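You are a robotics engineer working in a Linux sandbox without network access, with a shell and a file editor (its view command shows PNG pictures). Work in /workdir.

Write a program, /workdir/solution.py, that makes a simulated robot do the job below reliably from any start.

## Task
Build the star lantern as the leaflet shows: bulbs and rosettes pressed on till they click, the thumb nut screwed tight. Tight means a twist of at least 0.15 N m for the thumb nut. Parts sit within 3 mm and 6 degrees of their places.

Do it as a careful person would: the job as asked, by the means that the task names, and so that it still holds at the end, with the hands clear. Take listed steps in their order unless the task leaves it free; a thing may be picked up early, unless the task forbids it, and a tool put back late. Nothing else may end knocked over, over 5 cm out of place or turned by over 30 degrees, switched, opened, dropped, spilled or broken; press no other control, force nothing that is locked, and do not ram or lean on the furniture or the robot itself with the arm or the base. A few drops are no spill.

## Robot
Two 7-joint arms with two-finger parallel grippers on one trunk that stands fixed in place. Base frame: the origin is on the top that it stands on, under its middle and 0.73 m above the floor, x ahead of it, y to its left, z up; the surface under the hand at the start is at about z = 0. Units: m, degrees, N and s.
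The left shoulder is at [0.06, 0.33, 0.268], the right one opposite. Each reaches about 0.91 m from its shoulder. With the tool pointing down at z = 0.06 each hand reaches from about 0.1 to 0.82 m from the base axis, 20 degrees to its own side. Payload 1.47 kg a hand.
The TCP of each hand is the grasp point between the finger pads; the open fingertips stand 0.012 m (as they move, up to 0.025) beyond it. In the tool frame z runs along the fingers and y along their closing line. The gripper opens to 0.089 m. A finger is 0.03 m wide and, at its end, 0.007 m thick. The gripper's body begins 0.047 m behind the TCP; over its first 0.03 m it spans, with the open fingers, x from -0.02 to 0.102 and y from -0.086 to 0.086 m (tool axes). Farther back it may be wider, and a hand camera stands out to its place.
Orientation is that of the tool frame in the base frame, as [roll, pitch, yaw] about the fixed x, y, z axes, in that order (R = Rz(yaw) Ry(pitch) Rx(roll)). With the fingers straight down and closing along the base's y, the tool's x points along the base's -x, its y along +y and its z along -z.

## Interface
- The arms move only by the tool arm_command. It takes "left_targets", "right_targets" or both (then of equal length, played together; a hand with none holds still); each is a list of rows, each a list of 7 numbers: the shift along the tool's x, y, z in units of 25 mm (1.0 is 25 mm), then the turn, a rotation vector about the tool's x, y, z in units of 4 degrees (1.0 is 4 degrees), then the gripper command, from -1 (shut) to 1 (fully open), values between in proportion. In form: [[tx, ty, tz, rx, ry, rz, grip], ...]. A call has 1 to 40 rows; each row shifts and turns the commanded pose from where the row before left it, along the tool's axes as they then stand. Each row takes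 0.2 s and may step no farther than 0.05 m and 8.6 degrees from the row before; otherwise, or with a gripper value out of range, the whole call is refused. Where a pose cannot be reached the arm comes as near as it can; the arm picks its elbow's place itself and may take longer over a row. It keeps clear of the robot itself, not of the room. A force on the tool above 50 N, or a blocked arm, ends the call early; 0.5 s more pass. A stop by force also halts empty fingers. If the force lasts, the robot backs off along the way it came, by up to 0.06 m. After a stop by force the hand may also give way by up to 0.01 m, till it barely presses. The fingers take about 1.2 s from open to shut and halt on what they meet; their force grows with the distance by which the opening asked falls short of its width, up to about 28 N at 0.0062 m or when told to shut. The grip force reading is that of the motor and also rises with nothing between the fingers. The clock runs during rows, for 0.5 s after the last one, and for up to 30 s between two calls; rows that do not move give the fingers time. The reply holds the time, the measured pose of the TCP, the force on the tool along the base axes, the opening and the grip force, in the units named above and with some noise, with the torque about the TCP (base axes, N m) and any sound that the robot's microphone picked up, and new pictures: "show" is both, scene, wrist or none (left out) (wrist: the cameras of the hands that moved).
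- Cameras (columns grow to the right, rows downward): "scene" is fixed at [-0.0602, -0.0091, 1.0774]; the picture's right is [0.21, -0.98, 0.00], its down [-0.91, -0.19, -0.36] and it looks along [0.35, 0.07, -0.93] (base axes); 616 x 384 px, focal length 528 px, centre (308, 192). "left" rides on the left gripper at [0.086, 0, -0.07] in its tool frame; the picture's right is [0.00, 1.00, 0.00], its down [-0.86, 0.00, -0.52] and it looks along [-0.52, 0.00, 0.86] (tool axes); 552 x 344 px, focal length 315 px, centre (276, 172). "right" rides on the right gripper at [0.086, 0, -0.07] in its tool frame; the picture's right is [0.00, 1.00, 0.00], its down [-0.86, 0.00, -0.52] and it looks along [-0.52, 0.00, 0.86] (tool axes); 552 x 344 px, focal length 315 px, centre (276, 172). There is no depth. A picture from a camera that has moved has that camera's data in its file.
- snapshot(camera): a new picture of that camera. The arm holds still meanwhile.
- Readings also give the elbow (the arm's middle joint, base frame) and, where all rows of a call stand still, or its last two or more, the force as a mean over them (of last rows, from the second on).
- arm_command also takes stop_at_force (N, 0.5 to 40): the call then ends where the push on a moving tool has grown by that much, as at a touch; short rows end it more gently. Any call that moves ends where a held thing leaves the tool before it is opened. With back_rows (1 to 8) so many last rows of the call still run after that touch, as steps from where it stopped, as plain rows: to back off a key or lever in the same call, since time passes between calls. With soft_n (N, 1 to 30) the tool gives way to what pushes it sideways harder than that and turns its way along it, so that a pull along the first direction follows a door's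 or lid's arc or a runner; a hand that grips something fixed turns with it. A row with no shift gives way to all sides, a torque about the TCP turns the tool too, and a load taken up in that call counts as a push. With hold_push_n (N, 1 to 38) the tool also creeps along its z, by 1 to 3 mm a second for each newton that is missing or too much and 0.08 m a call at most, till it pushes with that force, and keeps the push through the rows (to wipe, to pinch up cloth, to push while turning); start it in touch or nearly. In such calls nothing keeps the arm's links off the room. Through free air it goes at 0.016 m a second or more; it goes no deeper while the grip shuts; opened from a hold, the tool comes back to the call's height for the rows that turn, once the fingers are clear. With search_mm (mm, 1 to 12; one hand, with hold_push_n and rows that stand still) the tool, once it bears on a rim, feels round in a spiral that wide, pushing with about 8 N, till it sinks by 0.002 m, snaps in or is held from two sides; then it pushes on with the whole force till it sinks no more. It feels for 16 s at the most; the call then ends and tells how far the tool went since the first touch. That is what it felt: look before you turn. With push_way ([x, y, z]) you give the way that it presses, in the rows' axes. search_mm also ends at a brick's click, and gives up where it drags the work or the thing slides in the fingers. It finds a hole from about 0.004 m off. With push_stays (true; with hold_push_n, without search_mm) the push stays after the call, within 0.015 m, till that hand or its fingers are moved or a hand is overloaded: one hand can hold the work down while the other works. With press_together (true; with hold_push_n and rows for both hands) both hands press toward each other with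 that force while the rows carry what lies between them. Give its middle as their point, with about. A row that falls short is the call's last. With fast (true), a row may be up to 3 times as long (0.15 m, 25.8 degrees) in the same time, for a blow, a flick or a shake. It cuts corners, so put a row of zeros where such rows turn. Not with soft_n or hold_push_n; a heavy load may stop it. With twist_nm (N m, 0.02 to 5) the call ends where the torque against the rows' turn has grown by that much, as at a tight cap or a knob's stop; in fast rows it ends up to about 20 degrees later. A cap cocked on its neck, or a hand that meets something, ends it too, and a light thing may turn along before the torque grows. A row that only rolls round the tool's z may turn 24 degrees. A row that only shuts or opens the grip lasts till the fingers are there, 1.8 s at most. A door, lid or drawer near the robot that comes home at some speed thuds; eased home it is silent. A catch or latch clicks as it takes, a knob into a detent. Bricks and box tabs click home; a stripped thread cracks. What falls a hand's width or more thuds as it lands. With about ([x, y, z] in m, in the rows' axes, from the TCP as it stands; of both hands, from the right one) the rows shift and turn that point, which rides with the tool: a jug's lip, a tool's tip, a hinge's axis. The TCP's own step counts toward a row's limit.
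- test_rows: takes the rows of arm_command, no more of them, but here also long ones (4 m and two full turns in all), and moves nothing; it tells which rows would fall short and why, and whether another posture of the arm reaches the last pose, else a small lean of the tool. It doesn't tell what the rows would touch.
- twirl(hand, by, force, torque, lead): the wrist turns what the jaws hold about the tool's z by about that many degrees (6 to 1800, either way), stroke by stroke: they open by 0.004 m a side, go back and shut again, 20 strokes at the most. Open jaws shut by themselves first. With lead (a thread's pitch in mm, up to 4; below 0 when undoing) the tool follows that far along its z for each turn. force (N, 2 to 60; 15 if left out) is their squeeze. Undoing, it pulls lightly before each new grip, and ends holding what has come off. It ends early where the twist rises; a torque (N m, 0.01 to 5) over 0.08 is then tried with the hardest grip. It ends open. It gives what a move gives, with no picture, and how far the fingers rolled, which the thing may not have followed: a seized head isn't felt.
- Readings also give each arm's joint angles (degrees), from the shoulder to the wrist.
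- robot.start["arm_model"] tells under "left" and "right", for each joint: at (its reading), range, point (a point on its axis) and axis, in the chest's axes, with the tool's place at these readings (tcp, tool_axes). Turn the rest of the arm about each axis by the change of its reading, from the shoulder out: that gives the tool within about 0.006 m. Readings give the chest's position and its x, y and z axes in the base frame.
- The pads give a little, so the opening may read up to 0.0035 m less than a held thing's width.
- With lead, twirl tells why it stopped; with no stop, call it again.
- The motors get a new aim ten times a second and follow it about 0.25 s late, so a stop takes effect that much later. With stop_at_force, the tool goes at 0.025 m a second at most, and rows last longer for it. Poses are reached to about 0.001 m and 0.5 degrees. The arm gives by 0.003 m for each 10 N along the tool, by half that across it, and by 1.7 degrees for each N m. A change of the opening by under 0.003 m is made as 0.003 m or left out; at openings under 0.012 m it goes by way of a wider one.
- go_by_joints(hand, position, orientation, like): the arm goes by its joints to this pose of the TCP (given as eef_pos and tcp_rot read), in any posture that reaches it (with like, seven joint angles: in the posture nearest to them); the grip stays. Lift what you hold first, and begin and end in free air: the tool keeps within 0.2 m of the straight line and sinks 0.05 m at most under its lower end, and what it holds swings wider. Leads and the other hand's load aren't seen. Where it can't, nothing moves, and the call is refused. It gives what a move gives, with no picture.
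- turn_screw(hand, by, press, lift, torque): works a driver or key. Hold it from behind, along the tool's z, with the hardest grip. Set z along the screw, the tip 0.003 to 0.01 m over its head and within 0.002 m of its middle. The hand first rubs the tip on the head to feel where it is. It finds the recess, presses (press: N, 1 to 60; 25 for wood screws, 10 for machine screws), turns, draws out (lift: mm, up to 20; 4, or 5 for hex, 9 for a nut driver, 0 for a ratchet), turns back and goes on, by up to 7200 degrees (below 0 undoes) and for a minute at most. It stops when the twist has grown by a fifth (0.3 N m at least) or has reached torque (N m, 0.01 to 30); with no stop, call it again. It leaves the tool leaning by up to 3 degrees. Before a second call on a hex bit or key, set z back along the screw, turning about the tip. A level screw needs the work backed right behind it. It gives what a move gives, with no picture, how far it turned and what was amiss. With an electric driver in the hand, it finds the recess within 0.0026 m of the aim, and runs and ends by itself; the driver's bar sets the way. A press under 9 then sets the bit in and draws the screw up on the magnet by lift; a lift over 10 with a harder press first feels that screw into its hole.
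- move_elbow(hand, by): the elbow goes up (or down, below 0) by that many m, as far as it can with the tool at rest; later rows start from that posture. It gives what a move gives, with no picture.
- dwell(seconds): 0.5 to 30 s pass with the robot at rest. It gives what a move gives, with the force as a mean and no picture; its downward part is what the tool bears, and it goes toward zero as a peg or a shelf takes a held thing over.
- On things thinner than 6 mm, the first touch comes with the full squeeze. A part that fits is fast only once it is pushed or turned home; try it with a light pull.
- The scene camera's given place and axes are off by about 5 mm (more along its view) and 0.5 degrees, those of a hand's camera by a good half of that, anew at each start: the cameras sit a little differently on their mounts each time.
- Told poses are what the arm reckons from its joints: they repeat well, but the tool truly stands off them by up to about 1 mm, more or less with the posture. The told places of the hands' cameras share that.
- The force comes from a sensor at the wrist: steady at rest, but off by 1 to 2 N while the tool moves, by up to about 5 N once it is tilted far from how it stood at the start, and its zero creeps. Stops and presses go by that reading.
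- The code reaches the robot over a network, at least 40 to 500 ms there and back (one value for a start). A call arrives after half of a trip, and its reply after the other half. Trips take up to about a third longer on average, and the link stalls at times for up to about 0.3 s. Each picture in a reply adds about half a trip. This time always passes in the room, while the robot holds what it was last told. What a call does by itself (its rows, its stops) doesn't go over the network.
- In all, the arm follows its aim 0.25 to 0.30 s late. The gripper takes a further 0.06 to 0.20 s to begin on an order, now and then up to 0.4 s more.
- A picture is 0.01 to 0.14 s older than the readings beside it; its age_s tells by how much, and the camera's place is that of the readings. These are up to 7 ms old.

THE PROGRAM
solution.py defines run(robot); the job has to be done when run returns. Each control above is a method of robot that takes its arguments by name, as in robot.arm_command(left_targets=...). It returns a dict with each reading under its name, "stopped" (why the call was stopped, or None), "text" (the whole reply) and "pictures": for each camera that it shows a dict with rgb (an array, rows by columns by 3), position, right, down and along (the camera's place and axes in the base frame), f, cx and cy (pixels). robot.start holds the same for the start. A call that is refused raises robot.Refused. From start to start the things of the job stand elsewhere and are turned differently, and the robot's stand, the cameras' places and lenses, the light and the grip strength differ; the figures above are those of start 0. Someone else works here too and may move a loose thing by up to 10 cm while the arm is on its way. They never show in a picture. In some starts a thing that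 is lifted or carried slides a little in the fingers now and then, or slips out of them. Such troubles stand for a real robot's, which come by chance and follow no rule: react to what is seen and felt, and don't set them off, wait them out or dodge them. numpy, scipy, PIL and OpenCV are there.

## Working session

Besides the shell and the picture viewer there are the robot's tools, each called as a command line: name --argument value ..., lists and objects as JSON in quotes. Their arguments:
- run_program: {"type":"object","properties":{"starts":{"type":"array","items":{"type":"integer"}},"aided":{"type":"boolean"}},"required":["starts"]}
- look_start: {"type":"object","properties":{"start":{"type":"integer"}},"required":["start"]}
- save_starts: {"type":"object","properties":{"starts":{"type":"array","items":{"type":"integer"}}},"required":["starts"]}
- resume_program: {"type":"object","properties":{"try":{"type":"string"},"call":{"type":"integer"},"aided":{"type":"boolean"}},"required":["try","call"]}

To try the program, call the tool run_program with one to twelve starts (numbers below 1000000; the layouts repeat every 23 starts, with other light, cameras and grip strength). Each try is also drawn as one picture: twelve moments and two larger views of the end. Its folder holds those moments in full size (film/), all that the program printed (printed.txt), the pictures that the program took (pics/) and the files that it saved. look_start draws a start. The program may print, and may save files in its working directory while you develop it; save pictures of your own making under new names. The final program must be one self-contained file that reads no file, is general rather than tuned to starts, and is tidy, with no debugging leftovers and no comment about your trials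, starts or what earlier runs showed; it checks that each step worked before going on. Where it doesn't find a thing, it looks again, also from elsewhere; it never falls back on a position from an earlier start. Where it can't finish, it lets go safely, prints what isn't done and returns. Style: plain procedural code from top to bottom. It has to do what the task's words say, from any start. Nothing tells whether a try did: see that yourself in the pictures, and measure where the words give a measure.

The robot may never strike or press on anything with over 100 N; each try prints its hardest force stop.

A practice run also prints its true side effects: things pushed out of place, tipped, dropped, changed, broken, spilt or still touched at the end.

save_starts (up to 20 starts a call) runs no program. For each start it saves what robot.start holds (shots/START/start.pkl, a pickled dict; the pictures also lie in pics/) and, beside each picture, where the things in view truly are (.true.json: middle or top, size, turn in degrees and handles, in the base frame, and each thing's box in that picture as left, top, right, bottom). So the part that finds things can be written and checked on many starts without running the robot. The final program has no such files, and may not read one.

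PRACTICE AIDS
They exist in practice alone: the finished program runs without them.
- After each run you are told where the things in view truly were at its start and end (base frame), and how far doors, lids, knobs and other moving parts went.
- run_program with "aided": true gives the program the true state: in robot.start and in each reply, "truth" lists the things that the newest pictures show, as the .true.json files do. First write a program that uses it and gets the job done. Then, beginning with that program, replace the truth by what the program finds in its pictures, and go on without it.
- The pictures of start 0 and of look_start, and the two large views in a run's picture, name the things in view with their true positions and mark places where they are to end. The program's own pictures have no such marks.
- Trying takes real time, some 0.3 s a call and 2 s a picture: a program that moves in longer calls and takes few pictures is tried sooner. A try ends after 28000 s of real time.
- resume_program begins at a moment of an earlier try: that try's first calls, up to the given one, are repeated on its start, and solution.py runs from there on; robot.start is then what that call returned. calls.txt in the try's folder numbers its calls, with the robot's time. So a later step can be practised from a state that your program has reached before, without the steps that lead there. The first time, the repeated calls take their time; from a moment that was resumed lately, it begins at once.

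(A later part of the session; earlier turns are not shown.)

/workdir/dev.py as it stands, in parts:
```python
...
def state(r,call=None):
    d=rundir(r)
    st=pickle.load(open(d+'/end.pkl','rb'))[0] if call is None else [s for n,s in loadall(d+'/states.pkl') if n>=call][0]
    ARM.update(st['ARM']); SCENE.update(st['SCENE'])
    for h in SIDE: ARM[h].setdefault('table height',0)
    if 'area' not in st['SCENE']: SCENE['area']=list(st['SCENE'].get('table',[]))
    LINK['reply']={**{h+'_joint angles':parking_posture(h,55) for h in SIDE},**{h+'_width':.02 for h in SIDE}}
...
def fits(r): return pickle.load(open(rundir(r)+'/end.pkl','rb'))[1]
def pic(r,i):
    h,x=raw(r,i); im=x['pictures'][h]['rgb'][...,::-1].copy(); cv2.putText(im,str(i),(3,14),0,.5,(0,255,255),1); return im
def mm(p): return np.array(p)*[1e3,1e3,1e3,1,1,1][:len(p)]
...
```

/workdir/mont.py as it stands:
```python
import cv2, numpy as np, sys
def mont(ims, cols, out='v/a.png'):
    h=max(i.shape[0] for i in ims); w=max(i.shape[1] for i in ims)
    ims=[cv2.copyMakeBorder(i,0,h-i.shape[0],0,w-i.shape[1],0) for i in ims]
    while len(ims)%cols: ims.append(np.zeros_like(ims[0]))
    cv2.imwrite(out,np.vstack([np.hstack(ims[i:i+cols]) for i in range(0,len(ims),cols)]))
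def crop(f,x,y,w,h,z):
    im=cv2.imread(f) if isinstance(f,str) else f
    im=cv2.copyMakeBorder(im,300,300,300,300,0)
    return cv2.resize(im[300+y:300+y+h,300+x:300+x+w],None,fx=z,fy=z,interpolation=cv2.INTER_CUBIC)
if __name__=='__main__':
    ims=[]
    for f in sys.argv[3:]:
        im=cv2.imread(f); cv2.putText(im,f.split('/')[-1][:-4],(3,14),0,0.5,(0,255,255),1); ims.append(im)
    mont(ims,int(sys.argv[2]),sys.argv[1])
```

```bash
cd /workdir && cat src/3_vision.py
```

```text
# ---------------------------------------------------------------- pictures

def camera(view):
    """The camera's corrected place and axes (rows: right, down, along)."""
    fix = ARM[view['hand']]['camera fix']
    return view['place'] + fix[:3] @ view['axes'], Rot.from_rotvec(fix[3:], degrees=True).as_matrix() @ view['axes']


def project(view, points):
    place, axes = camera(view)
    seen = (points - place) @ axes.T
    return view['f'] * seen[..., :2] / np.maximum(seen[..., 2:], 0.01) + view['centre']


def on_plane(view, pixels, height):
    place, axes = camera(view)
    flat = (pixels - view['centre']) / view['f']
    rays = flat @ axes[:2] + axes[2]
    return place + rays * (height - place[2]) / np.minimum(rays[..., 2:], -0.01)


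def sample(image, pixels, smooth=cv2.INTER_LINEAR):
    """The image's values at these pixels, 0 outside it."""
    grid = np.clip(pixels, -1e4, 1e4).astype(np.float32).reshape(-1, pixels.shape[-2], 2)
    return cv2.remap(image, grid, None, smooth).reshape(pixels.shape[:-1] + image.shape[2:])


def hull(pixels):
    return cv2.convexHull(np.asarray(pixels, np.float32))[:, 0]


def paint(mask, pixels, value):
    cv2.fillConvexPoly(mask, np.round(hull(pixels)).astype(np.int32), value)


def make_view(hand, reply):
    """A hand camera's picture with its colour classes and the mask of what the fingers leave free."""
    picture = reply['pictures'][hand]
    axes = Rot.from_matrix([picture['right'], picture['down'], picture['along']]).as_matrix()
    view = dict(hand=hand, place=np.array(picture['position']), axes=axes, f=picture['f'],
                centre=np.array([picture['cx'], picture['cy']]) - 0.5)
    rgb = cv2.GaussianBlur(picture['rgb'].astype(np.float32), (0, 0), 0.7) + 1
    coarse = rgb[::4, ::4].reshape(-1, 3)
    tints = coarse / coarse.mean(1, keepdims=True)
    spread = np.ptp(tints, axis=1)
    view['rgb'] = rgb = rgb / np.median(tints[spread <= max(0.25, spread.min())], 0)
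    view['grey'] = rgb.mean(2)
    hue, saturation, value = cv2.split(cv2.cvtColor(rgb, cv2.COLOR_RGB2HSV))
    vivid = saturation * value / (value + 10)
    view['green'] = np.float32((hue > 85) & (hue < 175) & (vivid > 0.2))
    view['dull green'] = np.float32((hue > 62) & (hue < 175) & (vivid > 0.09) & (value < 190))
    view['glass'] = np.float32((hue > 42) & (hue < 100) & (vivid > 0.1) & (vivid < 0.4)) * (1 - view['dull green'])
    view['red'] = np.float32(((hue < 20) | (hue > 330)) & (vivid > 0.24))
    view['gold'] = np.float32((hue >= 20) & (hue < 68) & (vivid > 0.33))
    view['blue'] = np.float32((hue > 200) & (hue < 250) & (vivid > 0.45))
    view['coloured'] = view['green'] + view['red'] + view['gold']
    view['red'] = np.maximum(view['red'], view['gold'] * cv2.dilate(view['red'], np.ones((7, 7))))  # with its gold trim

    p, R = tool_pose(hand)
    half = reply[hand + '_width'] / 2
    tip = tip_length(2 * half)
    free = np.ones(hue.shape, np.float32)
    for side in (1, -1):
        for x, thick, end in ((0.0155, 0.0075, tip), (0.0155, 0.014, tip - 0.016), (0.019, 0.04, tip - 0.046)):
            box = np.array([(a, side * b, c) for a in (-x, x) for b in (half, half + thick) for c in (-0.05, end)])
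            paint(free, project(view, p + box @ R.T), 0)
    view['free'] = cv2.erode(free, np.ones((5, 5)), borderValue=0)
    view['held'] = [(ARM[hand]['load']['kind'], load_pose(hand))] if ARM[hand]['load'] else []
    return view


def find_edges(view, colour, pixels, normals, reach):
    """Where, along each normal, a thing of this colour ends. Returns the edges, which were found and which are in sight."""
    steps = np.arange(-reach - 2.5, reach + 2.6, 0.5)
    spots = pixels[:, None] + steps[:, None] * normals[:, None]
    rgb, free = sample(view['rgb'], spots, cv2.INTER_CUBIC), sample(view['free'], spots) > 0.99
    change = np.linalg.norm(rgb[:, 5:-3] - rgb[:, 3:-5], axis=2)
    if colour == 'white':
        grey, plain = rgb.mean(2), sample(view['coloured'], spots) < 0.1
        gate = (grey[:, :-8] > 1.15 * grey[:, 8:]) & plain[:, :-8] & plain[:, 8:]
    else:
        member = sample(view[colour], spots)
        gate = member[:, :-8] - member[:, 8:] > 0.4
    before, here, after = change[:, :-2], change[:, 1:-1], change[:, 2:]
    strength = here * ((gate & free[:, :-8] & free[:, 8:])[:, 1:-1] & (here >= before) & (here >= after))
    best = np.arange(len(pixels)), strength.argmax(1)
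    bend = np.minimum(before[best] - 2 * here[best] + after[best], -1e-6)
    offset = steps[best[1] + 5] + np.clip(0.25 * (before[best] - after[best]) / bend, -0.5, 0.5)
    middle = len(steps) // 2
    return pixels + offset[:, None] * normals, strength[best] > 4, free[:, middle - 5] & free[:, middle + 5]


def image_normals(view, points, along, outward):
    """Unit normals in the picture for edges that run `along`, on their `outward` side."""
    pixels = project(view, points)
    normals = (project(view, points + 1e-4 * along) - pixels)[:, ::-1] * [1, -1]
    normals /= np.linalg.norm(normals, axis=1, keepdims=True) + 1e-12
    return normals * np.sign(np.sum((project(view, points + 1e-4 * outward) - pixels) * normals, 1, keepdims=True))


def covered(view, frame, more=()):
    """The mask of what the held part, the parts on the frame and any more (kind, pose) hide, with a margin."""
    mask = np.zeros_like(view['free'])
    for kind, pose in [*[(kind, seat_pose(kind, number, frame)) for kind, number in SCENE['filled']], *view['held'], *more]:
        for piece in pieces(kind):
            paint(mask, project(view, placed(pose, piece)), 1)
    return cv2.dilate(mask, np.ones((7, 7)))


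def outline(view, kind, pose):
    """The edges that the thing makes in this view, as (colour inside, points in its own axes, normals in the picture)."""
    R = turned(*pose[3:])
    if kind == 'frame':
        points, outward = frame_outline()
        world = placed(pose, points)
        normals = image_normals(view, world, np.cross(UP, outward) @ R.T, outward @ R.T)
        wall = np.sum((project(view, world - PLATE_TOP * UP) - project(view, world)) * normals, 1)
        sharp = ((wall < 0.3) | (wall > 3.5)) & (sample(covered(view, pose), project(view, world)) == 0)
        return [('white', points[sharp], normals[sharp])]
    body = shape(kind)
    pixels = project(view, placed(pose, body))
    order = cv2.convexHull(pixels.astype(np.float32), returnPoints=False)[:, 0]
    following = np.roll(order, -1)
    sides = pixels[following] - pixels[order]
    lengths = np.linalg.norm(sides, axis=1)
    where = np.interp((np.arange(90) + 0.5) / 90, np.r_[0, lengths.cumsum()] / lengths.sum(), np.arange(len(order) + 1))
    i, share = where.astype(int), where[:, None] % 1
    points = body[order[i]] * (1 - share) + body[following[i]] * share
    normals = (sides / lengths[:, None])[i, ::-1] * [1, -1]
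    if kind == 'bulb':
        radial = toward(np.arange(0, 360, 8))
        seam = KINDS[kind]['width'] / 2 * radial + SOCKET_LENGTH * UP
        sight = (camera(view)[0] - pose[:3]) @ R
        front = radial @ sight > 0.15 * np.linalg.norm(sight)
        across = image_normals(view, placed(pose, seam), np.cross(UP, radial) @ R.T, R[:, 2])
        socket, glass = points[:, 2] < SOCKET_LENGTH - 0.0005, points[:, 2] > SOCKET_LENGTH + 0.001
        groups = [('green', points[socket], normals[socket]), ('green', seam[front], across[front]),
                  ('white', points[glass], normals[glass])]
        return [group for group in groups if len(group[1])]
    return [(KINDS[kind]['colour'], points, normals)]


def fit(views, kind, guess, doubt, reach=10, camera_doubt=None):
    """Fits a thing's outline to the pictures' edges; `doubt` tells how unsure each number of the guessed pose is.

    With `camera_doubt` the camera's correction is fitted too. Returns the pose and the share of the outline that fits.
    """
    arm = ARM[views[0]['hand']]
    x = np.zeros(6 if camera_doubt is None else 12)
    lift = np.array([0, 0, arm['table height'], 0, 0, 0])
    guess = guess + lift

    def misses(x, matches):
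        if camera_doubt is not None:
            arm['camera fix'] = x[6:] * camera_doubt
        pose = guess + x[:6] * doubt
        return np.concatenate([np.sum((project(view, placed(pose, points)) - edges) * normals, 1)
                               for view, points, edges, normals in matches])

    def costs(x, matches, scale):
        miss = misses(x, matches)
        return np.r_[np.sign(miss) * np.sqrt(np.log1p((miss / scale) ** 2)) * scale, 0.7 * x]

    for span in (reach, reach, 5, 3, 2):
        matches, in_sight, pose = [], 0, guess + x[:6] * doubt
        for view in views:
            for colour, points, normals in outline(view, kind, pose):
                edges, found, visible = find_edges(view, colour, project(view, placed(pose, points)), normals, span)
                matches.append((view, points[found], edges[found], normals[found]))
                in_sight += np.sum(visible | found)
        x = least_squares(costs, x, args=(matches, span / 4), max_nfev=15).x
    return guess + x[:6] * doubt - lift, np.sum(np.abs(misses(x, matches)) < 1.2) / max(in_sight, 20)


def contrast(view, points, outward, step):
    """How much brighter the picture is just inside these edge points than just outside; 0 where they are hidden."""
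    inside, outside = project(view, points - step * outward), project(view, points + step * outward)
    ratio = np.log((sample(view['grey'], inside) + 1) / (sample(view['grey'], outside) + 1))
    return np.clip(ratio, -0.35, 0.35) * (sample(view['free'], inside) * sample(view['free'], outside) > 0.99)


def find_frame(views):
    """The frame's pose from the view that shows it best, or None."""
    cell = 0.002
    radius = cell * np.hypot(*np.mgrid[-64:65, -64:65])
    ring, around = np.abs(radius - 0.110) < 0.004, np.abs(radius - 0.122) < 0.004
    template = np.float32(ring / ring.sum() - around / around.sum())
    x, y = np.mgrid[0:0.8:cell, -0.55:0.55:cell]
    plane = np.stack([x, y, 0 * x + PLATE_TOP], -1)
    points, outward = frame_outline()
    eye = toward(np.arange(-90, 91, 15))
    angles = np.arange(0, 360, 1.5)
    turns = np.array([turned(a).T for a in angles])
    best, best_score = None, 0
    for view in views:
        pixels = project(view, plane)
        seen = sample(view['free'], pixels) > 0.99
        white = np.log(sample(view['rgb'].min(2), pixels) + 1)
        raised = np.clip(cv2.morphologyEx(np.where(seen, white, 6), cv2.MORPH_TOPHAT, np.ones((13, 13))), 0, 0.3) * seen
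        response = cv2.filter2D(np.float32(raised), -1, template)
        centre = plane[np.unravel_index(response.argmax(), response.shape)] - PLATE_TOP * UP
        if response.max() < 0.08:
            continue
        spokes = np.abs(contrast(view, centre + points @ turns, outward @ turns, 0.003)).mean(1)
        hanger = centre + (0.012 * eye + [0.121, 0, PLATE_TOP]) @ turns
        hanger = np.max([contrast(v, hanger, eye @ turns, 0.004).mean(1) for v in views], 0)
        guess = np.array([*centre, angles[np.argmax(spokes + 0.2 * hanger)], 0, 0])
        pose, share = fit([view], 'frame', guess, np.array([0.01, 0.01, 0.003, 3, 0, 0]), reach=5)
        if share > 0.35 and share * response.max() > best_score:
            best, best_score = pose, share * response.max()
    return best


def find_leaflet(views):
    """The pose of the middle of the leaflet's lower edge, its x axis pointing behind it, or None."""
    half, t = LEAFLET_WIDTH / 2, np.linspace(0.03, 0.97, 16)[:, None]
    rise, across = np.array([LEAFLET_LEAN, 0, LEAFLET_HEIGHT]), np.array([0., 1, 0])
    points = np.vstack([(2 * t - 1) * half * across, half * across + t * rise / 2, -half * across + t * rise / 2])
    outward = np.repeat([-rise / np.linalg.norm(rise), across, -across], len(t), 0)
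    best, score = np.r_[SCENE['frame'][:2] + [0.2, 0], 0], 0
    for spans, counts, step in (((0.15, 0.25, 24), (26, 35, 17), 0.01), ((0.012, 0.016, 3), (9, 9, 9), 0.004)):
        grid = np.meshgrid(*[np.linspace(-s, s, n) for s, n in zip(spans, counts)])
        guesses = best + np.stack(grid, -1).reshape(-1, 3)
        turns = Rot.from_euler('z', -guesses[:, 2:], degrees=True).as_matrix()
        edges, normals = points @ turns + (guesses * [1, 1, 0])[:, None], outward @ turns
        scores = sum(contrast(view, edges, normals, step).mean(1) for view in views)
        best, score = guesses[scores.argmax()], scores.max()
    return np.array([best[0], best[1], 0, best[2], 0, 0]) if score > 0.25 else None


def open_table(view):
    """The mask of where loose parts can be seen."""
    mask = view['free'].copy()
    section = ((-0.005, 0), (LEAFLET_DEPTH, 0), (LEAFLET_LEAN, LEAFLET_HEIGHT + 0.005))
    wedge = [(x, side * (LEAFLET_WIDTH / 2 + 0.003), z) for x, z in section for side in (1, -1)]
    paint(mask, project(view, placed(SCENE['leaflet'], wedge)), 0)
    return mask * (1 - covered(view, SCENE['frame']))


def middle_of(polygon):
    m = cv2.moments(polygon)
    return np.array([m['m10'], m['m01']]) / max(m['m00'], 1e-9)


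def blobs(view, colour, table):
    """The convex outlines of this colour's patches that lie wholly in sight."""
    mask = cv2.morphologyEx(view[colour], cv2.MORPH_CLOSE, np.ones((3, 3)) if view['place'][2] > 0.3 else np.ones((7, 7)))
    contours, _ = cv2.findContours(np.uint8(mask * table), cv2.RETR_EXTERNAL, cv2.CHAIN_APPROX_NONE)
    inner = cv2.erode(table, np.ones((3, 3)), borderValue=0)
    whole = [c[:, 0] for c in contours if len(c) >= 8 and inner[c[:, 0, 1], c[:, 0, 0]].mean() > 0.85]
    return [hull(np.vstack([c + d for d in ((0.3, 0), (-0.3, 0), (0, 0.3), (0, -0.3))])) for c in whole]


def match_blob(view, kind, blob):
    """The resting pose in which a part of this kind looks most like the blob, and how alike they are (0 to 1)."""
    body, centre, area = shape(kind), middle_of(blob), cv2.contourArea(blob)
    best, best_score = None, 0
    for yaw in range(0, 360, 6 if kind == 'star point' else 360):
        pose = np.array([0., 0, 0, yaw, 0, 0])
        middle = placed(pose, body).mean(0)
        spot = on_plane(view, centre, middle[2])
        pose[:3] += spot - middle
        pose[:3] += spot - on_plane(view, middle_of(hull(project(view, placed(pose, body)))), middle[2])
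        drawn = hull(project(view, placed(pose, body)))
        if not 0.3 < area / max(cv2.contourArea(drawn), 1) < 2.5:
            break
        shared = min(cv2.intersectConvexConvex(drawn, blob)[0], area, cv2.contourArea(drawn))
        score = shared / (area + cv2.contourArea(drawn) - shared)
        if score > best_score:
            best, best_score = pose, score
    return best, best_score


def match_bulb(view, pixel, table):
    """The pose in which a drawn bulb, standing or lying, looks most like the picture near this pixel, and how alike they are."""
    spot, halves = on_plane(view, pixel, 0.008), list(zip(pieces('bulb'), ((-0.7, 0.7), (0.5, 0))))
    cell = 0.0008 * view['f'] / ((spot - view['place']) @ view['axes'][2])
    grid = pixel + cell * np.stack(np.mgrid[-32:33, -32:33][::-1], -1)
    red, green, _ = np.moveaxis(np.log(sample(view['rgb'], grid) + 3), 2, 0)
    seen = sample(table, grid) > 0.99
    if seen.mean() < 0.7:
        return None, 0
    patch = np.dstack([np.clip(1.5 * (red - np.median(red[seen])), -0.7, 0.5) * seen, np.clip(1.5 * (green - red), -0.7, 0.7) * seen])
    radius = KINDS['bulb']['width'] / 2
    best, best_score = None, 0
    for rest in [(0, 0, 0, 0)] + [(radius, yaw, 90, 0) for yaw in range(0, 360, 12)]:
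        pose = np.array([0, 0, *rest], float)
        pose[:2] = (spot - placed(pose, BULB_LENGTH / 2 * UP))[:2]
        glass_nearer = (view['place'] - spot) @ turned(*pose[3:])[:, 2] > 0
        drawn = np.zeros((45, 45, 2), np.float32)
        for half, shade in halves if glass_nearer else halves[::-1]:
            paint(drawn, (project(view, placed(pose, half)) - pixel) / cell + 22, shade)
        likeness = cv2.matchTemplate(patch, cv2.GaussianBlur(drawn, (0, 0), 1 + 0.6 / cell), cv2.TM_CCOEFF_NORMED)
        _, score, _, corner = cv2.minMaxLoc(likeness)
        if score > best_score:
            pose[:3] += on_plane(view, pixel + cell * (np.array(corner) - 10), 0.008) - spot
            best, best_score = pose, score
    return best, best_score


def find_bulbs(view, table):
    """The bulbs in a view, looked for at green patches and at pale spots of their size."""
    size = view['f'] * KINDS['bulb']['width'] / view['place'][2]
    pale = cv2.morphologyEx(np.log(view['grey']), cv2.MORPH_TOPHAT, np.ones((int(2 * size), int(2 * size)))) > 0.25
    bulbs = []
    for mask, least, convincing in ((view['green'], 0.08, 0.7), (pale, 0.15, 0.82)):
        _, _, stats, middles = cv2.connectedComponentsWithStats(np.uint8(mask * table))
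        for (_, _, width, height, area), pixel in zip(stats[1:], middles[1:]):
            if area > least * size ** 2 and max(width, height) < 2.2 * size and in_range(view, pixel):
                pose, score = match_bulb(view, pixel, table)
                if score > 0.5:
                    bulbs.append(dict(kind='bulb', pose=pose, score=score, sure=score > convincing))
    bulbs.sort(key=lambda bulb: -bulb['score'] - bulb['sure'])
    return [bulb for i, bulb in enumerate(bulbs) if all(apart(bulb['pose'], better['pose']) > 0.012 for better in bulbs[:i])]


def in_range(view, pixel):
    """Whether the table at this pixel is seen steeply enough to judge."""
    return apart(on_plane(view, pixel, 0.01), view['place']) < view['place'][2] + 0.11


def find_parts(view):
    """The kit's parts in a view, as dicts, and other coloured things, as (x, y, radius)."""
    table, parts, others = open_table(view), [], []
    for colour in ('red', 'green', 'gold', 'blue'):
        for blob in blobs(view, colour, table):
            centre = on_plane(view, middle_of(blob), 0.01)
            radius = np.linalg.norm(on_plane(view, blob, 0.01) - centre, axis=1).max()
            if radius < (0.014 if colour == 'green' else 0.009):
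                continue
            paint(table, blob, 0)
            kinds = [kind for kind in KINDS if kind != 'bulb' and KINDS[kind]['colour'] == colour]
            kind, pose, score = max([(kind, *match_blob(view, kind, blob)) for kind in kinds], key=lambda m: m[2], default=(0, 0, 0))
            if in_range(view, middle_of(blob)) and score > 0.72:
                parts.append(dict(kind=kind, pose=pose, score=score, sure=True))
            elif in_range(view, middle_of(blob)) and 0.016 < radius < 0.045:
                others.append((*centre[:2], radius))
    return parts + find_bulbs(view, table), others


def draw(canvas, body, top, top_in_front):
    """Draws a part from its pieces' pixels: 1 where its coloured body shows and 2 where its top does."""
    for pixels, label in ((body, 1), (top, 2)) if top_in_front else ((top, 2), (body, 1)):
        paint(canvas, pixels, label)
    return canvas


def shows(view, kind, pose):
    """Whether the picture has the part's colour where an upright part in this pose would be seen."""
    drawn = draw(np.zeros_like(view['free']), *[project(view, placed(pose, piece)) for piece in pieces(kind)], kind == 'bulb')
    expected = (drawn == 1) * view['free']
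    return np.sum(expected * view[KINDS[kind]['colour']]) >= 0.2 * expected.sum()


def unexplained(view):
    """The mask of where no known part is seen."""
    return open_table(view) * (1 - covered(view, SCENE['frame'], [(part['kind'], part['pose']) for part in SCENE['loose']]))


def colours(view, kind):
    """The masks of the colours that this kind's body and top have."""
    body, top = view[KINDS[kind]['colour']], view['glass'] if kind == 'bulb' else cv2.medianBlur(view['gold'], 5)
    return body * (1 - top) if kind == 'star point' else body, top


def stray_patches(view, kind):
    """The middles of the patches that have this kind's colours and about its size, and belong to no known part."""
    body, top = colours(view, kind)
    mask = cv2.morphologyEx(cv2.medianBlur(np.maximum(body, top), 3), cv2.MORPH_CLOSE, np.ones((5, 5))) * unexplained(view)
    count, labels, stats, middles = cv2.connectedComponentsWithStats(np.uint8(mask))
    depths = (on_plane(view, middles, 0.015) - view['place']) @ view['axes'][2]
    sizes = stats[:, 4] * (depths / view['f']) ** 2 / cv2.contourArea(hull(shape(kind)[:, :2]))
    return [middles[i] for i in range(1, count) if 0.25 < sizes[i] < 3 and body[labels == i].mean() > 0.05 and in_range(view, middles[i])]


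def locate_stray(views, kind, spot):
    """The point near this spot at which the lines of sight to a stray part meet, or None."""
    lines = []
    for view in views:
        near = [point for point in on_plane(view, np.reshape(stray_patches(view, kind), (-1, 2)), 0.015) if apart(point, spot) < 0.05]
        if near:
            point = min(near, key=lambda point: apart(point, spot))
            sight = point - camera(view)[0]
            lines.append((np.eye(3) - np.outer(sight, sight) / (sight @ sight), point))
    if len(lines) < 2:
        return None
    return np.linalg.lstsq(np.vstack([across for across, _ in lines]),
                           np.hstack([across @ point for across, point in lines]), rcond=None)[0]


def match_stray(views, kind, centre):
    """The pose, however it is tumbled, in which a part near this centre explains the pictures best, and how well (up to 1)."""
    body, top = pieces(kind)
    middle, size = 0.45 * shape(kind).max(0) * UP, np.ptp(shape(kind), axis=0).max()
    crops = []
    for view in views:
        pixel, cell = project(view, centre), size / 40 * view['f'] / ((centre - view['place']) @ view['axes'][2])
        grid = pixel + cell * np.stack(np.mgrid[-40:41, -40:41][::-1], -1)
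        masks = np.array([sample(mask, grid) for mask in colours(view, kind)])
        crops.append((view, pixel, cell, (3 * masks - masks.max(0) - 1) * sample(unexplained(view), grid)))
    most = sum(np.maximum(rewards.max(0), 0).sum() for *_, rewards in crops)

    def mismatch(x, turn):
        R = (Rot.from_rotvec(x[3:]) * turn).as_matrix()
        foot, reward = centre + x[:3] * size / 2 - R @ middle, 0
        points = foot + np.vstack([body, top]) @ R.T
        for view, pixel, cell, rewards in crops:
            pixels = (project(view, points) - pixel) / cell + 40
            in_front = (view['place'] - foot) @ R[:, 2] > KINDS[kind]['body']
            drawn = draw(np.zeros((81, 81), np.uint8), pixels[:len(body)], pixels[len(body):], in_front)
            reward += rewards[0][drawn == 1].sum() + rewards[1][drawn == 2].sum()
        return 1 - reward / max(most, 1) + 15 * max(-0.001 - points[:, 2].min(), 0)

    turns = [Rot.from_euler('ZYZ', [yaw, lean, spin], degrees=True) for lean in range(0, 181, 18)
             for yaw in np.arange(0, 360, 20 / max(np.sin(np.radians(lean)), 0.01))
             for spin in range(0, 360, 24 if kind == 'star point' else 360)]
    turns.sort(key=lambda turn: mismatch(np.zeros(6), turn))
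    options = dict(initial_simplex=0.2 * np.eye(7, 6) - 0.03, maxfev=300)
    best, turn = min([(minimize(mismatch, np.zeros(6), (turn,), 'Nelder-Mead', options=options), turn) for turn in turns[:8]],
                     key=lambda found: found[0].fun)
    turn = Rot.from_rotvec(best.x[3:]) * turn
    return np.r_[centre + best.x[:3] * size / 2 - turn.apply(middle), turn.as_euler('ZYX', degrees=True)], 1 - best.fun


def right_way_round(views, pose):
    """The stray thumb nut's pose, turned end over end if the pictures show its dark hole at the other end."""
    height, votes = shape('thumb nut')[:, 2].max(), 0
    for view in views:
        sight = view['place'] - placed(pose, height / 2 * UP)
        facing = sight @ turned(*pose[3:])[:, 2] / np.linalg.norm(sight)
        near_end, circle = (facing > 0) * height * UP, toward(np.arange(0, 360, 30))
        middle, rim = (sample(view['grey'], project(view, placed(pose, near_end + radius * circle))) for radius in (0.002, 0.0085))
        votes += facing ** 3 * (-2 if middle.min() < 0.6 * np.percentile(rim, 25) else 1)
    flipped = Rot.from_matrix(turned(*pose[3:]) @ turned(0, 180))
    return pose if votes > 0 else np.r_[placed(pose, height * UP), flipped.as_euler('ZYX', degrees=True)]
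```

```bash
cd /workdir && cat t81.py; cat t80.py; cat dev.py; ls; ls tries 2>/dev/null | tail -15
```

```text
from dev import *
def topshare(view,kind,pose):
    e=(draw(np.zeros_like(view['free']),*[project(view,placed(pose,p)) for p in pieces(kind)],True)==2)*view['free']
    return np.sum(e*colours(view,kind)[1])/max(e.sum(),1), e.sum()
if __name__=='__main__':
  R={}
  for d in sorted(glob.glob('runs/027_*')+glob.glob('runs/03[012]_*')):
    r=d[5:]; state(r)
    for ids,k,g,db,p,s in fits(r):
        if len(ids)==2 and k in('rosette','star point','thumb nut'):
            V=[getview(r,i) for i in ids]
            if k=='thumb nut': R.setdefault(k,[]).append((*[float(right_way_round(v,p) is p) for v in (V[:1],V)],s,r,ids))
            else: R.setdefault(k,[]).append((topshare(V[0],k,p)[0],topshare(V[1],k,p)[0],s,r,ids))
  np.set_printoptions(precision=2)
  for k,a in R.items():
    print(k,len(a),'pcts',np.percentile(np.array([x[:3] for x in a]),[0,2,50],axis=0).T.tolist())
    print([(round(float(x[0]),2),round(float(x[1]),2),x[3],x[4]) for x in sorted(a)[:4]])
from mont import *
import glob
ims=[]
for n in sys.argv[2:]:
    im=cv2.imread(glob.glob('runs/%s/pics/%s_*.png'%(sys.argv[1],n.zfill(3)))[0]); im=im[20:330,116:436].copy(); cv2.putText(im,n,(3,14),0,.5,(0,255,255),1); ims.append(im)
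mont(ims,4)
import pickle,zlib,glob,sys,time,json
_src=''.join(open(f'src/{f}.py').read() for f in ('1_head','2_arm','3_vision','4_job'))
_src=_src.replace("    return (np.min(gaps, 0) - radii).min(1)","    LINK['gaps']=(np.array(gaps)-radii).min(2).T; LINK['which']=(np.min(gaps,0)-radii).argmin(1)+6\n    return (np.min(gaps, 0) - radii).min(1)")
exec(_src)
from mont import mont,crop
np.set_printoptions(precision=1,suppress=True,linewidth=220)
def loadall(f):
    out=[]
    with open(f,'rb') as h:
        while True:
            try: out.append(pickle.load(h))
            except EOFError: return out
def rundir(r): return sorted(glob.glob(f'runs/*{r}'))[-1]
def state(r,call=None):
    d=rundir(r)
    st=pickle.load(open(d+'/end.pkl','rb'))[0] if call is None else [s for n,s in loadall(d+'/states.pkl') if n>=call][0]
    ARM.update(st['ARM']); SCENE.update(st['SCENE'])
    for h in SIDE: ARM[h].setdefault('table height',0)
    if 'area' not in st['SCENE']: SCENE['area']=list(st['SCENE'].get('table',[]))
    LINK['reply']={**{h+'_joint angles':parking_posture(h,55) for h in SIDE},**{h+'_width':.02 for h in SIDE}}
_C={}
def raw(r,i):
    f=f'{rundir(r)}/views{i//60}.pkl'
    if f not in _C:
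        if len(_C)>4: _C.clear()
        _C[f]={n:(h,z) for n,h,z in loadall(f)}
    h,z=_C[f][i]; return h,pickle.loads(zlib.decompress(z))
def getview(r,i):
    h,x=raw(r,i); LINK['reply']=x
    if '_st' in x: ARM[h]['load'],SCENE['filled'],fr=x['_st']; SCENE['frame']=SCENE['frame'] if fr is None else fr
    else: ARM[h]['load']=None
    v=make_view(h,x); v['id']=i; return v
def fits(r): return pickle.load(open(rundir(r)+'/end.pkl','rb'))[1]
def pic(r,i):
    h,x=raw(r,i); im=x['pictures'][h]['rgb'][...,::-1].copy(); cv2.putText(im,str(i),(3,14),0,.5,(0,255,255),1); return im
def mm(p): return np.array(p)*[1e3,1e3,1e3,1,1,1][:len(p)]
def overlay(v,kind,pose,size=330,reach=3,pad=1.5,label=''):
    G=[(project(v,placed(pose,P)),*find_edges(v,c,project(v,placed(pose,P)),N,reach)) for c,P,N in outline(v,kind,pose)]
    U,E,f,vis=[np.concatenate(x) for x in zip(*G)]
    m=(U.max(0)+U.min(0))/2; w=int(min(np.ptp(U,axis=0).max()*pad,560)); o=np.clip((m-w/2).astype(int),-290,[552,344]); Z=size/w
    im=(255*np.clip(v['rgb'][...,::-1]/255.,0,1)**.7).astype('u1'); im[cv2.morphologyEx(v['free'],cv2.MORPH_GRADIENT,np.ones((2,2)))>0]=(0,128,255)
    im=crop(im,*o,w,w,Z)
    for u in U: cv2.circle(im,tuple(np.round((u-o+.5)*Z-.5).astype(int).tolist()),1,(255,255,0),-1)
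    for u in E[f]: cv2.circle(im,tuple(np.round((u-o+.5)*Z-.5).astype(int).tolist()),1,(255,0,255),-1)
    cv2.putText(im,label,(3,14),0,.5,(0,255,255),1)
    return im
def why(hand,p,R,opening,ignore=None,outward=55):
    q,ok=postures(hand,np.array([p]),np.array([R])); b=body_balls(hand,q,opening); room_to_things(b,ignore)
    print(hand,ok,np.round(q[0]),'robot',[round(1000*room_to_robot(hand,b,parking_posture(OTHER[hand],o))[0]) for o in (55,20,130)],'table,posts,leaf,wall,side,ring',np.round(1000*LINK['gaps'][0]),LINK['which'])
arm0.pkl
arm1.pkl
build.sh
cal.pkl
dev.py
e1.py
e10.py
e2.py
e3.py
e4.py
e5.py
e6.py
e7.py
e8.py
e9.py
ed.py
ex1.py
ex10.py
ex11.py
ex12.py
ex13.py
ex14.py
ex2.py
ex3.py
ex4.py
ex5.py
ex6.py
ex7.py
ex8.py
ex9.py
exlib.py
kin.py
lg.sh
mont.py
o1.txt
o2.txt
old22
old27
old30
old33
pics
resume.py
runs
shots
sm.sh
solution.py
src
start0
stats.py
t1.py
t10.py
t11.py
t12.py
t13.py
t14.py
t15.py
t16.py
t17.py
t18.py
t19.py
t2.py
t20.py
t21.py
t22.py
t23.py
t24.py
t25.py
t26.py
t27.py
t28.py
t29.py
t3.py
t30.py
t31.py
t32.py
t33.py
t34.py
t35.py
t36.py
t37.py
t38.py
t39.py
t4.py
t40.py
t41.py
t42.py
t43.py
t44.py
t45.py
t46.py
t47.py
t48.py
t49.py
t5.py
t50.py
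t51.py
t52.py
t53.py
t6.py
t60.py
t61.py
t62.py
t63.py
t64.py
t65.py
t66.py
t67.py
t68.py
t69.py
t7.py
t70.py
t71.py
t72.py
t73.py
t74.py
t75.py
t76.py
t77.py
t78.py
t79.py
t8.py
t80.py
t81.py
t9.py
v
viz.py
```

```bash
cd /workdir && ls runs | tail -45; cat > t82.py <<'E'
from dev import *
r=sorted(glob.glob('runs/032_*'))[3][5:]; state(r); ims=[]
for ids,k,g,db,p,s in fits(r):
    if k=='centre disc' and len(ids)==2:
        print(ids,mm(p),s)
        ims+=[pic(r,i) for i in range(ids[0],ids[0]+6)]
mont(ims,3)
E
python3 t82.py; cat ex11.py | head -70
```

```text
027_start51
028_start42
029_start0
029_start1
029_start2
029_start3
030_start52
030_start53
030_start54
030_start56
030_start57
030_start58
030_start60
030_start61
030_start63
030_start65
031_start66
031_start67
031_start68
031_start69
031_start70
031_start71
031_start72
031_start73
031_start74
031_start75
031_start76
032_start68
032_start70
032_start74
032_start79
032_start80
032_start81
032_start82
033_start83
033_start84
033_start86
033_start87
033_start88
033_start89
033_start90
033_start91
033_start92
033_start93
033_start94
[131, 132] [  68.4 -236.9    0.3    2.1    0.     0. ] 0.9833333333333333
[133, 134] [ 330.3 -235.2    0.2    0.6    0.     0. ] 0.9611111111111111

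import random as _rnd
_LIMIT[0] = 3000
_pick0 = pick
def pick(part):
    hand = _pick0(part)
    _rnd.seed(repr(LINK['reply']['time']) + repr(part['pose']))
    if hand and _rnd.random() < {'bulb': 0.15, 'star point': 0.25, 'rosette': 0.3, 'centre disc': 0.5, 'thumb nut': 0.5}[part['kind']]:
        p, R = ARM[hand]['aim']
        u = _rnd.choice([0, 0, 0, 0, 0.3, 0.6]) if R[2, 2] < -0.99 else 0
        if u: glide(hand, p + u * (SCENE['frame'][:3] - p) * [1, 1, 0])
        _log('DROP', part['kind'], _mm(tool_pose(hand)[0]))
        set_opening(hand, ARM[hand]['load']['width'] + 0.012)
        set_opening(hand, 0)
        holding(hand)
        return None
    return hand
```

View /workdir/v/a.png

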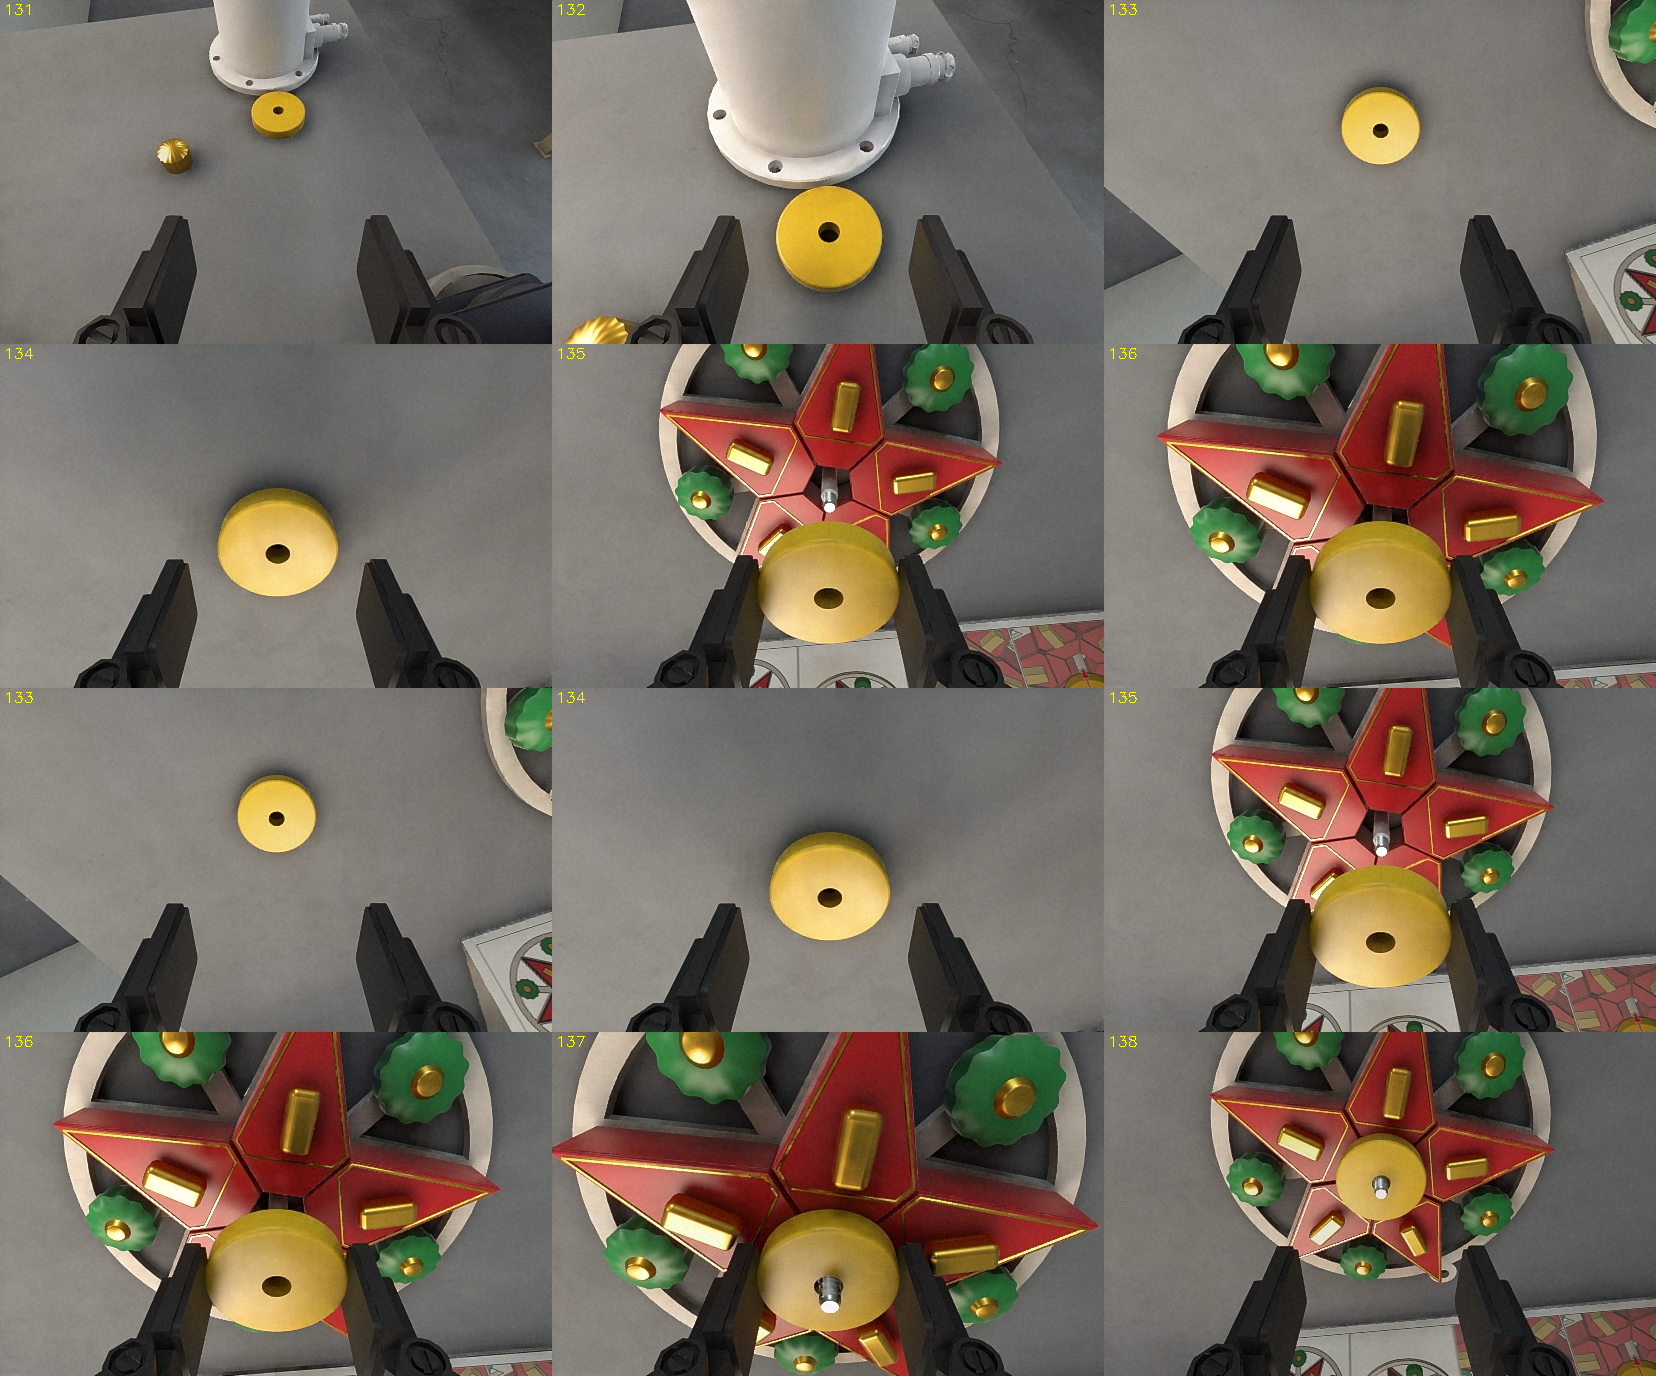

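```bash
cd /workdir && grep -H "STRAY centre" runs/*/log.txt | cut -c1-220; grep -H "DROP centre" runs/*/log.txt | cut -c1-120; echo; grep -H "STRAY rosette" runs/*/log.txt | sed 's/\[[0-9, ]*\]//' | cut -c1-170 | tail -40
```

```text
runs/024_start15/log.txt:1003 1513.3   STRAY centre disc [189, 190, 191, 192] [174.5 -70.2   4.5] [174.7 -70.4   1.5   4.    0.   -1.1] lean 1 score 0.99
runs/024_start15/log.txt:1050 1589.6   STRAY centre disc [197, 198, 199, 200] [ 241.3 -106.3    2.8] [ 241.2 -106.2   -0.3  -35.3    0.9    0.3] lean 1 score 0.99
runs/024_start16/log.txt:1486 2156.7   STRAY centre disc [290, 291, 292, 293] [ 426.3 -271.6    4. ] [ 425.9 -271.4    0.9   50.9    1.3    3.6] lean 4 score 0.98
runs/024_start16/log.txt:1534 2229.4   STRAY centre disc [298, 299, 300, 301] [312.6 -99.4   4.3] [312.3 -99.2   1.3   1.7   2.9  -0.7] lean 3 score 0.98
runs/024_start16/log.txt:1582 2306.7   STRAY centre disc [306, 307, 308, 309] [148.2 -99.2   4. ] [147.9 -98.9   1.4  -1.7   3.5   3.3] lean 5 score 0.99
runs/024_start4/log.txt: 869 1289.6   STRAY centre disc [163, 164, 165, 166] [ 280.3 -241.     4.8] [ 280.3 -240.9    2.2    0.4    1.     1.2] lean 2 score 0.99
runs/024_start4/log.txt: 920 1373.5   STRAY centre disc [171, 172, 173, 174] [ 338.6 -307.     1. ] [ 339.9 -307.9    1.4    5.1    2.    -0.5] lean 2 score 0.90
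runs/024_start4/log.txt: 971 1456.4   STRAY centre disc [179, 180, 181, 182] [362.4 216.    5.5] [362.7 216.2   2.4  -2.1  -2.4   1.7] lean 3 score 0.99
runs/024_start4/log.txt:1021 1533.3   STRAY centre disc [187, 188, 189, 190] [368.5 218.3   5.2] [368.7 218.6   2.1 -91.6   2.5   0.9] lean 3 score 0.98
runs/024_start7/log.txt: 995 1918.7   STRAY centre disc [181, 182, 183, 184] [ 323.9 -388.7    3.2] [ 323.7 -388.8    0.2   -4.4    0.8   -0.2] lean 1 score 0.99
runs/024_start7/log.txt:1044 2017.5   STRAY centre disc [189, 190, 191, 192] [360.8  79.2   3.8] [ 360.9   79.3    0.8 -155.     2.5   -0.5] lean 3 score 0.99
runs/024_start7/log.txt:1097 2123.9   STRAY centre disc [197, 198, 199, 200] [306.3 116.2   3.8] [ 306.3  116.3    0.9 -163.4    1.4   -2. ] lean 2 score 0.99
runs/024_start7/log.txt:1154 2239.9   STRAY centre disc [205, 206, 207, 208] [323.3 193.6   4. ] [323.1 193.6   1.2  10.8   1.3   1. ] lean 2 score 0.99
runs/024_start9/log.txt:1287 1903.0   STRAY centre disc [227, 228, 229, 230] [ 233.7 -393.1    3.7] [ 233.6 -393.1    0.5   58.2   -0.2    0.9] lean 1 score 0.99
runs/024_start9/log.txt:1337 1982.8   STRAY centre disc [235, 236, 237, 238] [ 314.3 -309.     4.2] [ 314.1 -309.     1.5  131.2   -1.2    1.6] lean 2 score 0.99
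runs/024_start9/log.txt:1386 2060.3   STRAY centre disc [243, 244, 245, 246] [ 455.4 -285.1    4.6] [ 455.3 -285.1    1.5 -161.9   -0.1    0.1] lean 0 score 0.99
runs/024_start9/log.txt:1434 2130.7   STRAY centre disc [251, 252, 253, 254] [336.  -80.9   7.2] [336.  -80.2   4.2   1.1  -0.3   6.1] lean 6 score 0.99
runs/024_start9/log.txt:1484 2210.7   STRAY centre disc [259, 260, 261, 262] [289.  -97.3   4.4] [289.1 -97.3   1.8  50.9   0.   -0.5] lean 1 score 0.99
runs/024_start15/log.txt: 979 1477.2 DROP centre disc [ 150.5 -130.2  140.4]
runs/024_start15/log.txt:1028 1556.0 DROP centre disc [284.8 -48.3 139.9]
runs/024_start16/log.txt:1461 2118.3 DROP centre disc [ 426.6 -272.3  140. ]
runs/024_start16/log.txt:1511 2197.5 DROP centre disc [ 385.1 -111.7  140.3]
runs/024_start16/log.txt:1558 2269.4 DROP centre disc [ 165.3 -144.5  139.9]
runs/024_start4/log.txt: 846 1255.0 DROP centre disc [ 325.4 -201.5  139.2]
runs/024_start4/log.txt: 895 1332.6 DROP centre disc [ 345.4 -308.7  140.3]
runs/024_start4/log.txt: 944 1414.1 DROP centre disc [360.2 215.1 140.3]
runs/024_start4/log.txt: 995 1494.4 DROP centre disc [360.  215.4 140.6]
runs/024_start7/log.txt: 973 1876.5 DROP centre disc [ 328.3 -387.5  141.1]
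runs/024_start7/log.txt:1020 1972.3 DROP centre disc [311.4  35.6 140.8]
runs/024_start7/log.txt:1073 2078.8 DROP centre disc [313.2 117.5 140.7]
runs/024_start7/log.txt:1125 2183.2 DROP centre disc [315.4 199.5 140.1]
runs/024_start9/log.txt:1258 1855.8 DROP centre disc [ 230.4 -395.5  139.9]
runs/024_start9/log.txt:1312 1942.8 DROP centre disc [ 315.7 -310.   140.4]
runs/024_start9/log.txt:1363 2027.3 DROP centre disc [ 359.  -294.   140.4]
runs/024_start9/log.txt:1411 2098.8 DROP centre disc [379.4 -55.6 138.9]
runs/024_start9/log.txt:1460 2173.0 DROP centre disc [349.9 -62.  140.2]

runs/024_start22/log.txt: 732 1230.5   STRAY rosette  [388.2 253.8   6.5] [387.9 254.1   1.  -26.3   3.6   0.7] lean 4 score 0.87
runs/024_start22/log.txt: 829 1393.1   STRAY rosette  [427.3 181.6   9.9] [427.3 182.3  17.4  72.3   5.2 177.4] lean 174 score 0.98
runs/024_start22/log.txt: 868 1474.3   STRAY rosette  [411.  277.3  18.5] [413.4 272.6  17.3 129.4  84.   13.8] lean 84 score 0.86
runs/024_start22/log.txt: 917 1570.7   STRAY rosette  [145.5  30.3   8.6] [ 144.9   30.8   17.2 -122.7    8.5  179.1] lean 171 score 0.98
runs/024_start22/log.txt: 956 1650.0   STRAY rosette  [404.1 276.8  18.7] [399.8 273.3  17.3  -4.6  81.2 -41.1] lean 83 score 0.87
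runs/024_start22/log.txt:1007 1742.7   STRAY rosette  [ 229.3 -182.8    6.3] [ 229.8 -183.1    0.7  -21.8   -3.9   -1.5] lean 4 score 0.89
runs/024_start22/log.txt:1040 1799.8   STRAY rosette  [ 287.9 -222.6    9.8] [ 287.2 -223.2   17.1 -112.9    6.9 -177.4] lean 173 score 0.98
runs/024_start22/log.txt:1074 1866.5   STRAY rosette  [ 268.  -143.7   18.7] [ 272.8 -141.3   17.4  178.6   81.6  -29.3] lean 83 score 0.87
runs/024_start22/log.txt:1126 1957.8   STRAY rosette  [ 274.5 -133.1    9.6] [ 275.4 -133.    16.9   14.7    8.6 -178.6] lean 171 score 0.98
runs/024_start22/log.txt:1165 2029.2   STRAY rosette  [ 224.3 -135.2   18. ] [ 229.6 -135.1   16.9 -165.9   77.1   13.7] lean 77 score 0.85
runs/024_start4/log.txt: 628  937.0   STRAY rosette  [340.7 430.5   1.4] [349.  418.   26.2 154.5 -14.8 176.6] lean 165 score 0.55
runs/024_start4/log.txt: 649  964.8   STRAY rosette  [336.8 437.1   1.3] [343.5 424.8  26.  -56.1  10.5 178.4] lean 169 score 0.54
runs/024_start4/log.txt: 670  994.4   STRAY rosette  [326.9 440.6   1.6] [337.  429.1  26.6 -66.4  11.1 171.7] lean 166 score 0.57
runs/024_start4/log.txt: 691 1022.5   STRAY rosette  [315.5 434.4   1.3] [ 324.9  422.6   27.3  116.7  -12.6 -176.7] lean 167 score 0.56
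runs/024_start4/log.txt: 718 1064.0   STRAY rosette  [365.5 300.   13.1] [373.2 294.9  12.6  26.1 -24.6 -35.3] lean 42 score 0.87
runs/024_start7/log.txt: 671 1278.2   STRAY rosette  [345.6 300.6   9.3] [345.5 300.5  16.7  71.6   0.4 178.9] lean 179 score 0.98
runs/024_start7/log.txt: 708 1357.0   STRAY rosette  [361.4 153.7  18.2] [ 364.2  158.3   17.4 -169.5   79.1  -48.3] lean 83 score 0.86
runs/024_start7/log.txt: 760 1459.1   STRAY rosette  [359.9 154.1   6.1] [ 360.1  154.     0.5 -164.     1.8    2.6] lean 3 score 0.86
runs/024_start7/log.txt: 809 1556.4   STRAY rosette  [361.1 155.2   6.1] [361.4 155.3   0.9   9.8  -3.1   1.8] lean 4 score 0.87
runs/024_start7/log.txt: 882 1698.5   STRAY rosette  [107.5  61.8   5.8] [107.9  61.8   0.3  -1.   -2.2  -0.9] lean 2 score 0.88
runs/024_start9/log.txt: 814 1165.1   STRAY rosette  [316.5 340.1   6.4] [316.6 339.6   1.  128.4   4.2   1.2] lean 4 score 0.85
runs/024_start9/log.txt: 888 1276.3   STRAY rosette  [346.1 178.8  10. ] [ 346.6  179.8   17.3   72.4    8.1 -178.9] lean 172 score 0.98
runs/024_start9/log.txt: 925 1334.1   STRAY rosette  [ 296.7 -193.8   18.4] [ 302.2 -193.4   19.5  -31.8   79.9  145. ] lean 98 score 0.83
runs/024_start9/log.txt: 977 1413.3   STRAY rosette  [ 309.  -198.6    6. ] [ 309.3 -198.5    0.3 -101.8    2.1    2.4] lean 3 score 0.89
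runs/024_start9/log.txt:1069 1560.0   STRAY rosette  [ 387.  -113.4    9.8] [ 387.  -113.    16.9  175.5    0.7 -176.7] lean 177 score 0.97
runs/024_start9/log.txt:1107 1619.8   STRAY rosette  [ 284.9 -193.9   17.9] [ 289.8 -194.2   16.9 -146.2   75.8   33.2] lean 78 score 0.85
runs/024_start9/log.txt:1204 1773.8   STRAY rosette  [126.4 140.4   6.2] [126.3 140.2   0.9  -7.6   2.1  -3.1] lean 4 score 0.87
runs/027_start41/log.txt: 893 1463.9   STRAY rosette  [ 147.2 -321.5   10. ] [ 146.9 -321.7   16.9  127.2   -0.4  178.5] lean 178 score 0.98
runs/027_start41/log.txt:1085 1806.6   STRAY rosette  [ 146.9 -321.5    9.5] [ 146.9 -322.    16.6  -44.1    2.6 -178.4] lean 177 score 0.98
runs/027_start41/log.txt:1286 2169.8   STRAY rosette  [ 147.2 -321.6    9.9] [ 147.2 -321.3   17.4  121.1    1.6  178.2] lean 178 score 0.98
runs/027_start41/log.txt:1476 2512.4   STRAY rosette  [ 147.1 -321.6    9.8] [ 147.2 -321.2   17.1 -178.1    1.  -178.2] lean 178 score 0.98
runs/030_start53/log.txt: 647 1161.8   STRAY rosette  [289.6 434.    1.3] [296.3 421.8  24.  -66.4  15.9 175.3] lean 163 score 0.55
runs/030_start53/log.txt: 658 1177.5   STRAY rosette  [462.6 483.5   7. ] [462.7 482.5   3.1 105.4   3.6   2.2] lean 4 score 0.88
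runs/030_start53/log.txt: 724 1307.9   STRAY rosette  [248.4 318.4   9.4] [ 247.9  317.5   17.3 -112.5    7.9 -178.9] lean 172 score 0.97
runs/030_start53/log.txt: 768 1401.4   STRAY rosette  [289.6 434.1   1.3] [289.1 431.5  25.9 172.9   0.1 175.3] lean 175 score 0.45
runs/030_start53/log.txt: 812 1476.4   STRAY rosette  [289.4 433.9   1.3] [ 289.7  433.2   26.1    9.4   -1.2 -178.9] lean 178 score 0.49
runs/030_start53/log.txt:1017 1834.6   STRAY rosette  [462.5 483.9   7.5] [ 462.7  484.1    1.6 -105.8    2.5    1.6] lean 3 score 0.84
runs/030_start53/log.txt:1040 1881.2   STRAY rosette  [462.5 484.1   7.2] [462.8 483.6   1.6  59.3   3.4  -4.4] lean 6 score 0.85
runs/030_start53/log.txt:1061 1923.5   STRAY rosette  [462.7 484.    7.5] [ 462.9  484.1    2.  -176.7    1.6    1.3] lean 2 score 0.85
runs/032_start74/log.txt: 596 1054.5   STRAY rosette  [344.6 245.1   6.7] [344.8 245.3   1.3  -1.8  -1.8   1.7] lean 2 score 0.88
```

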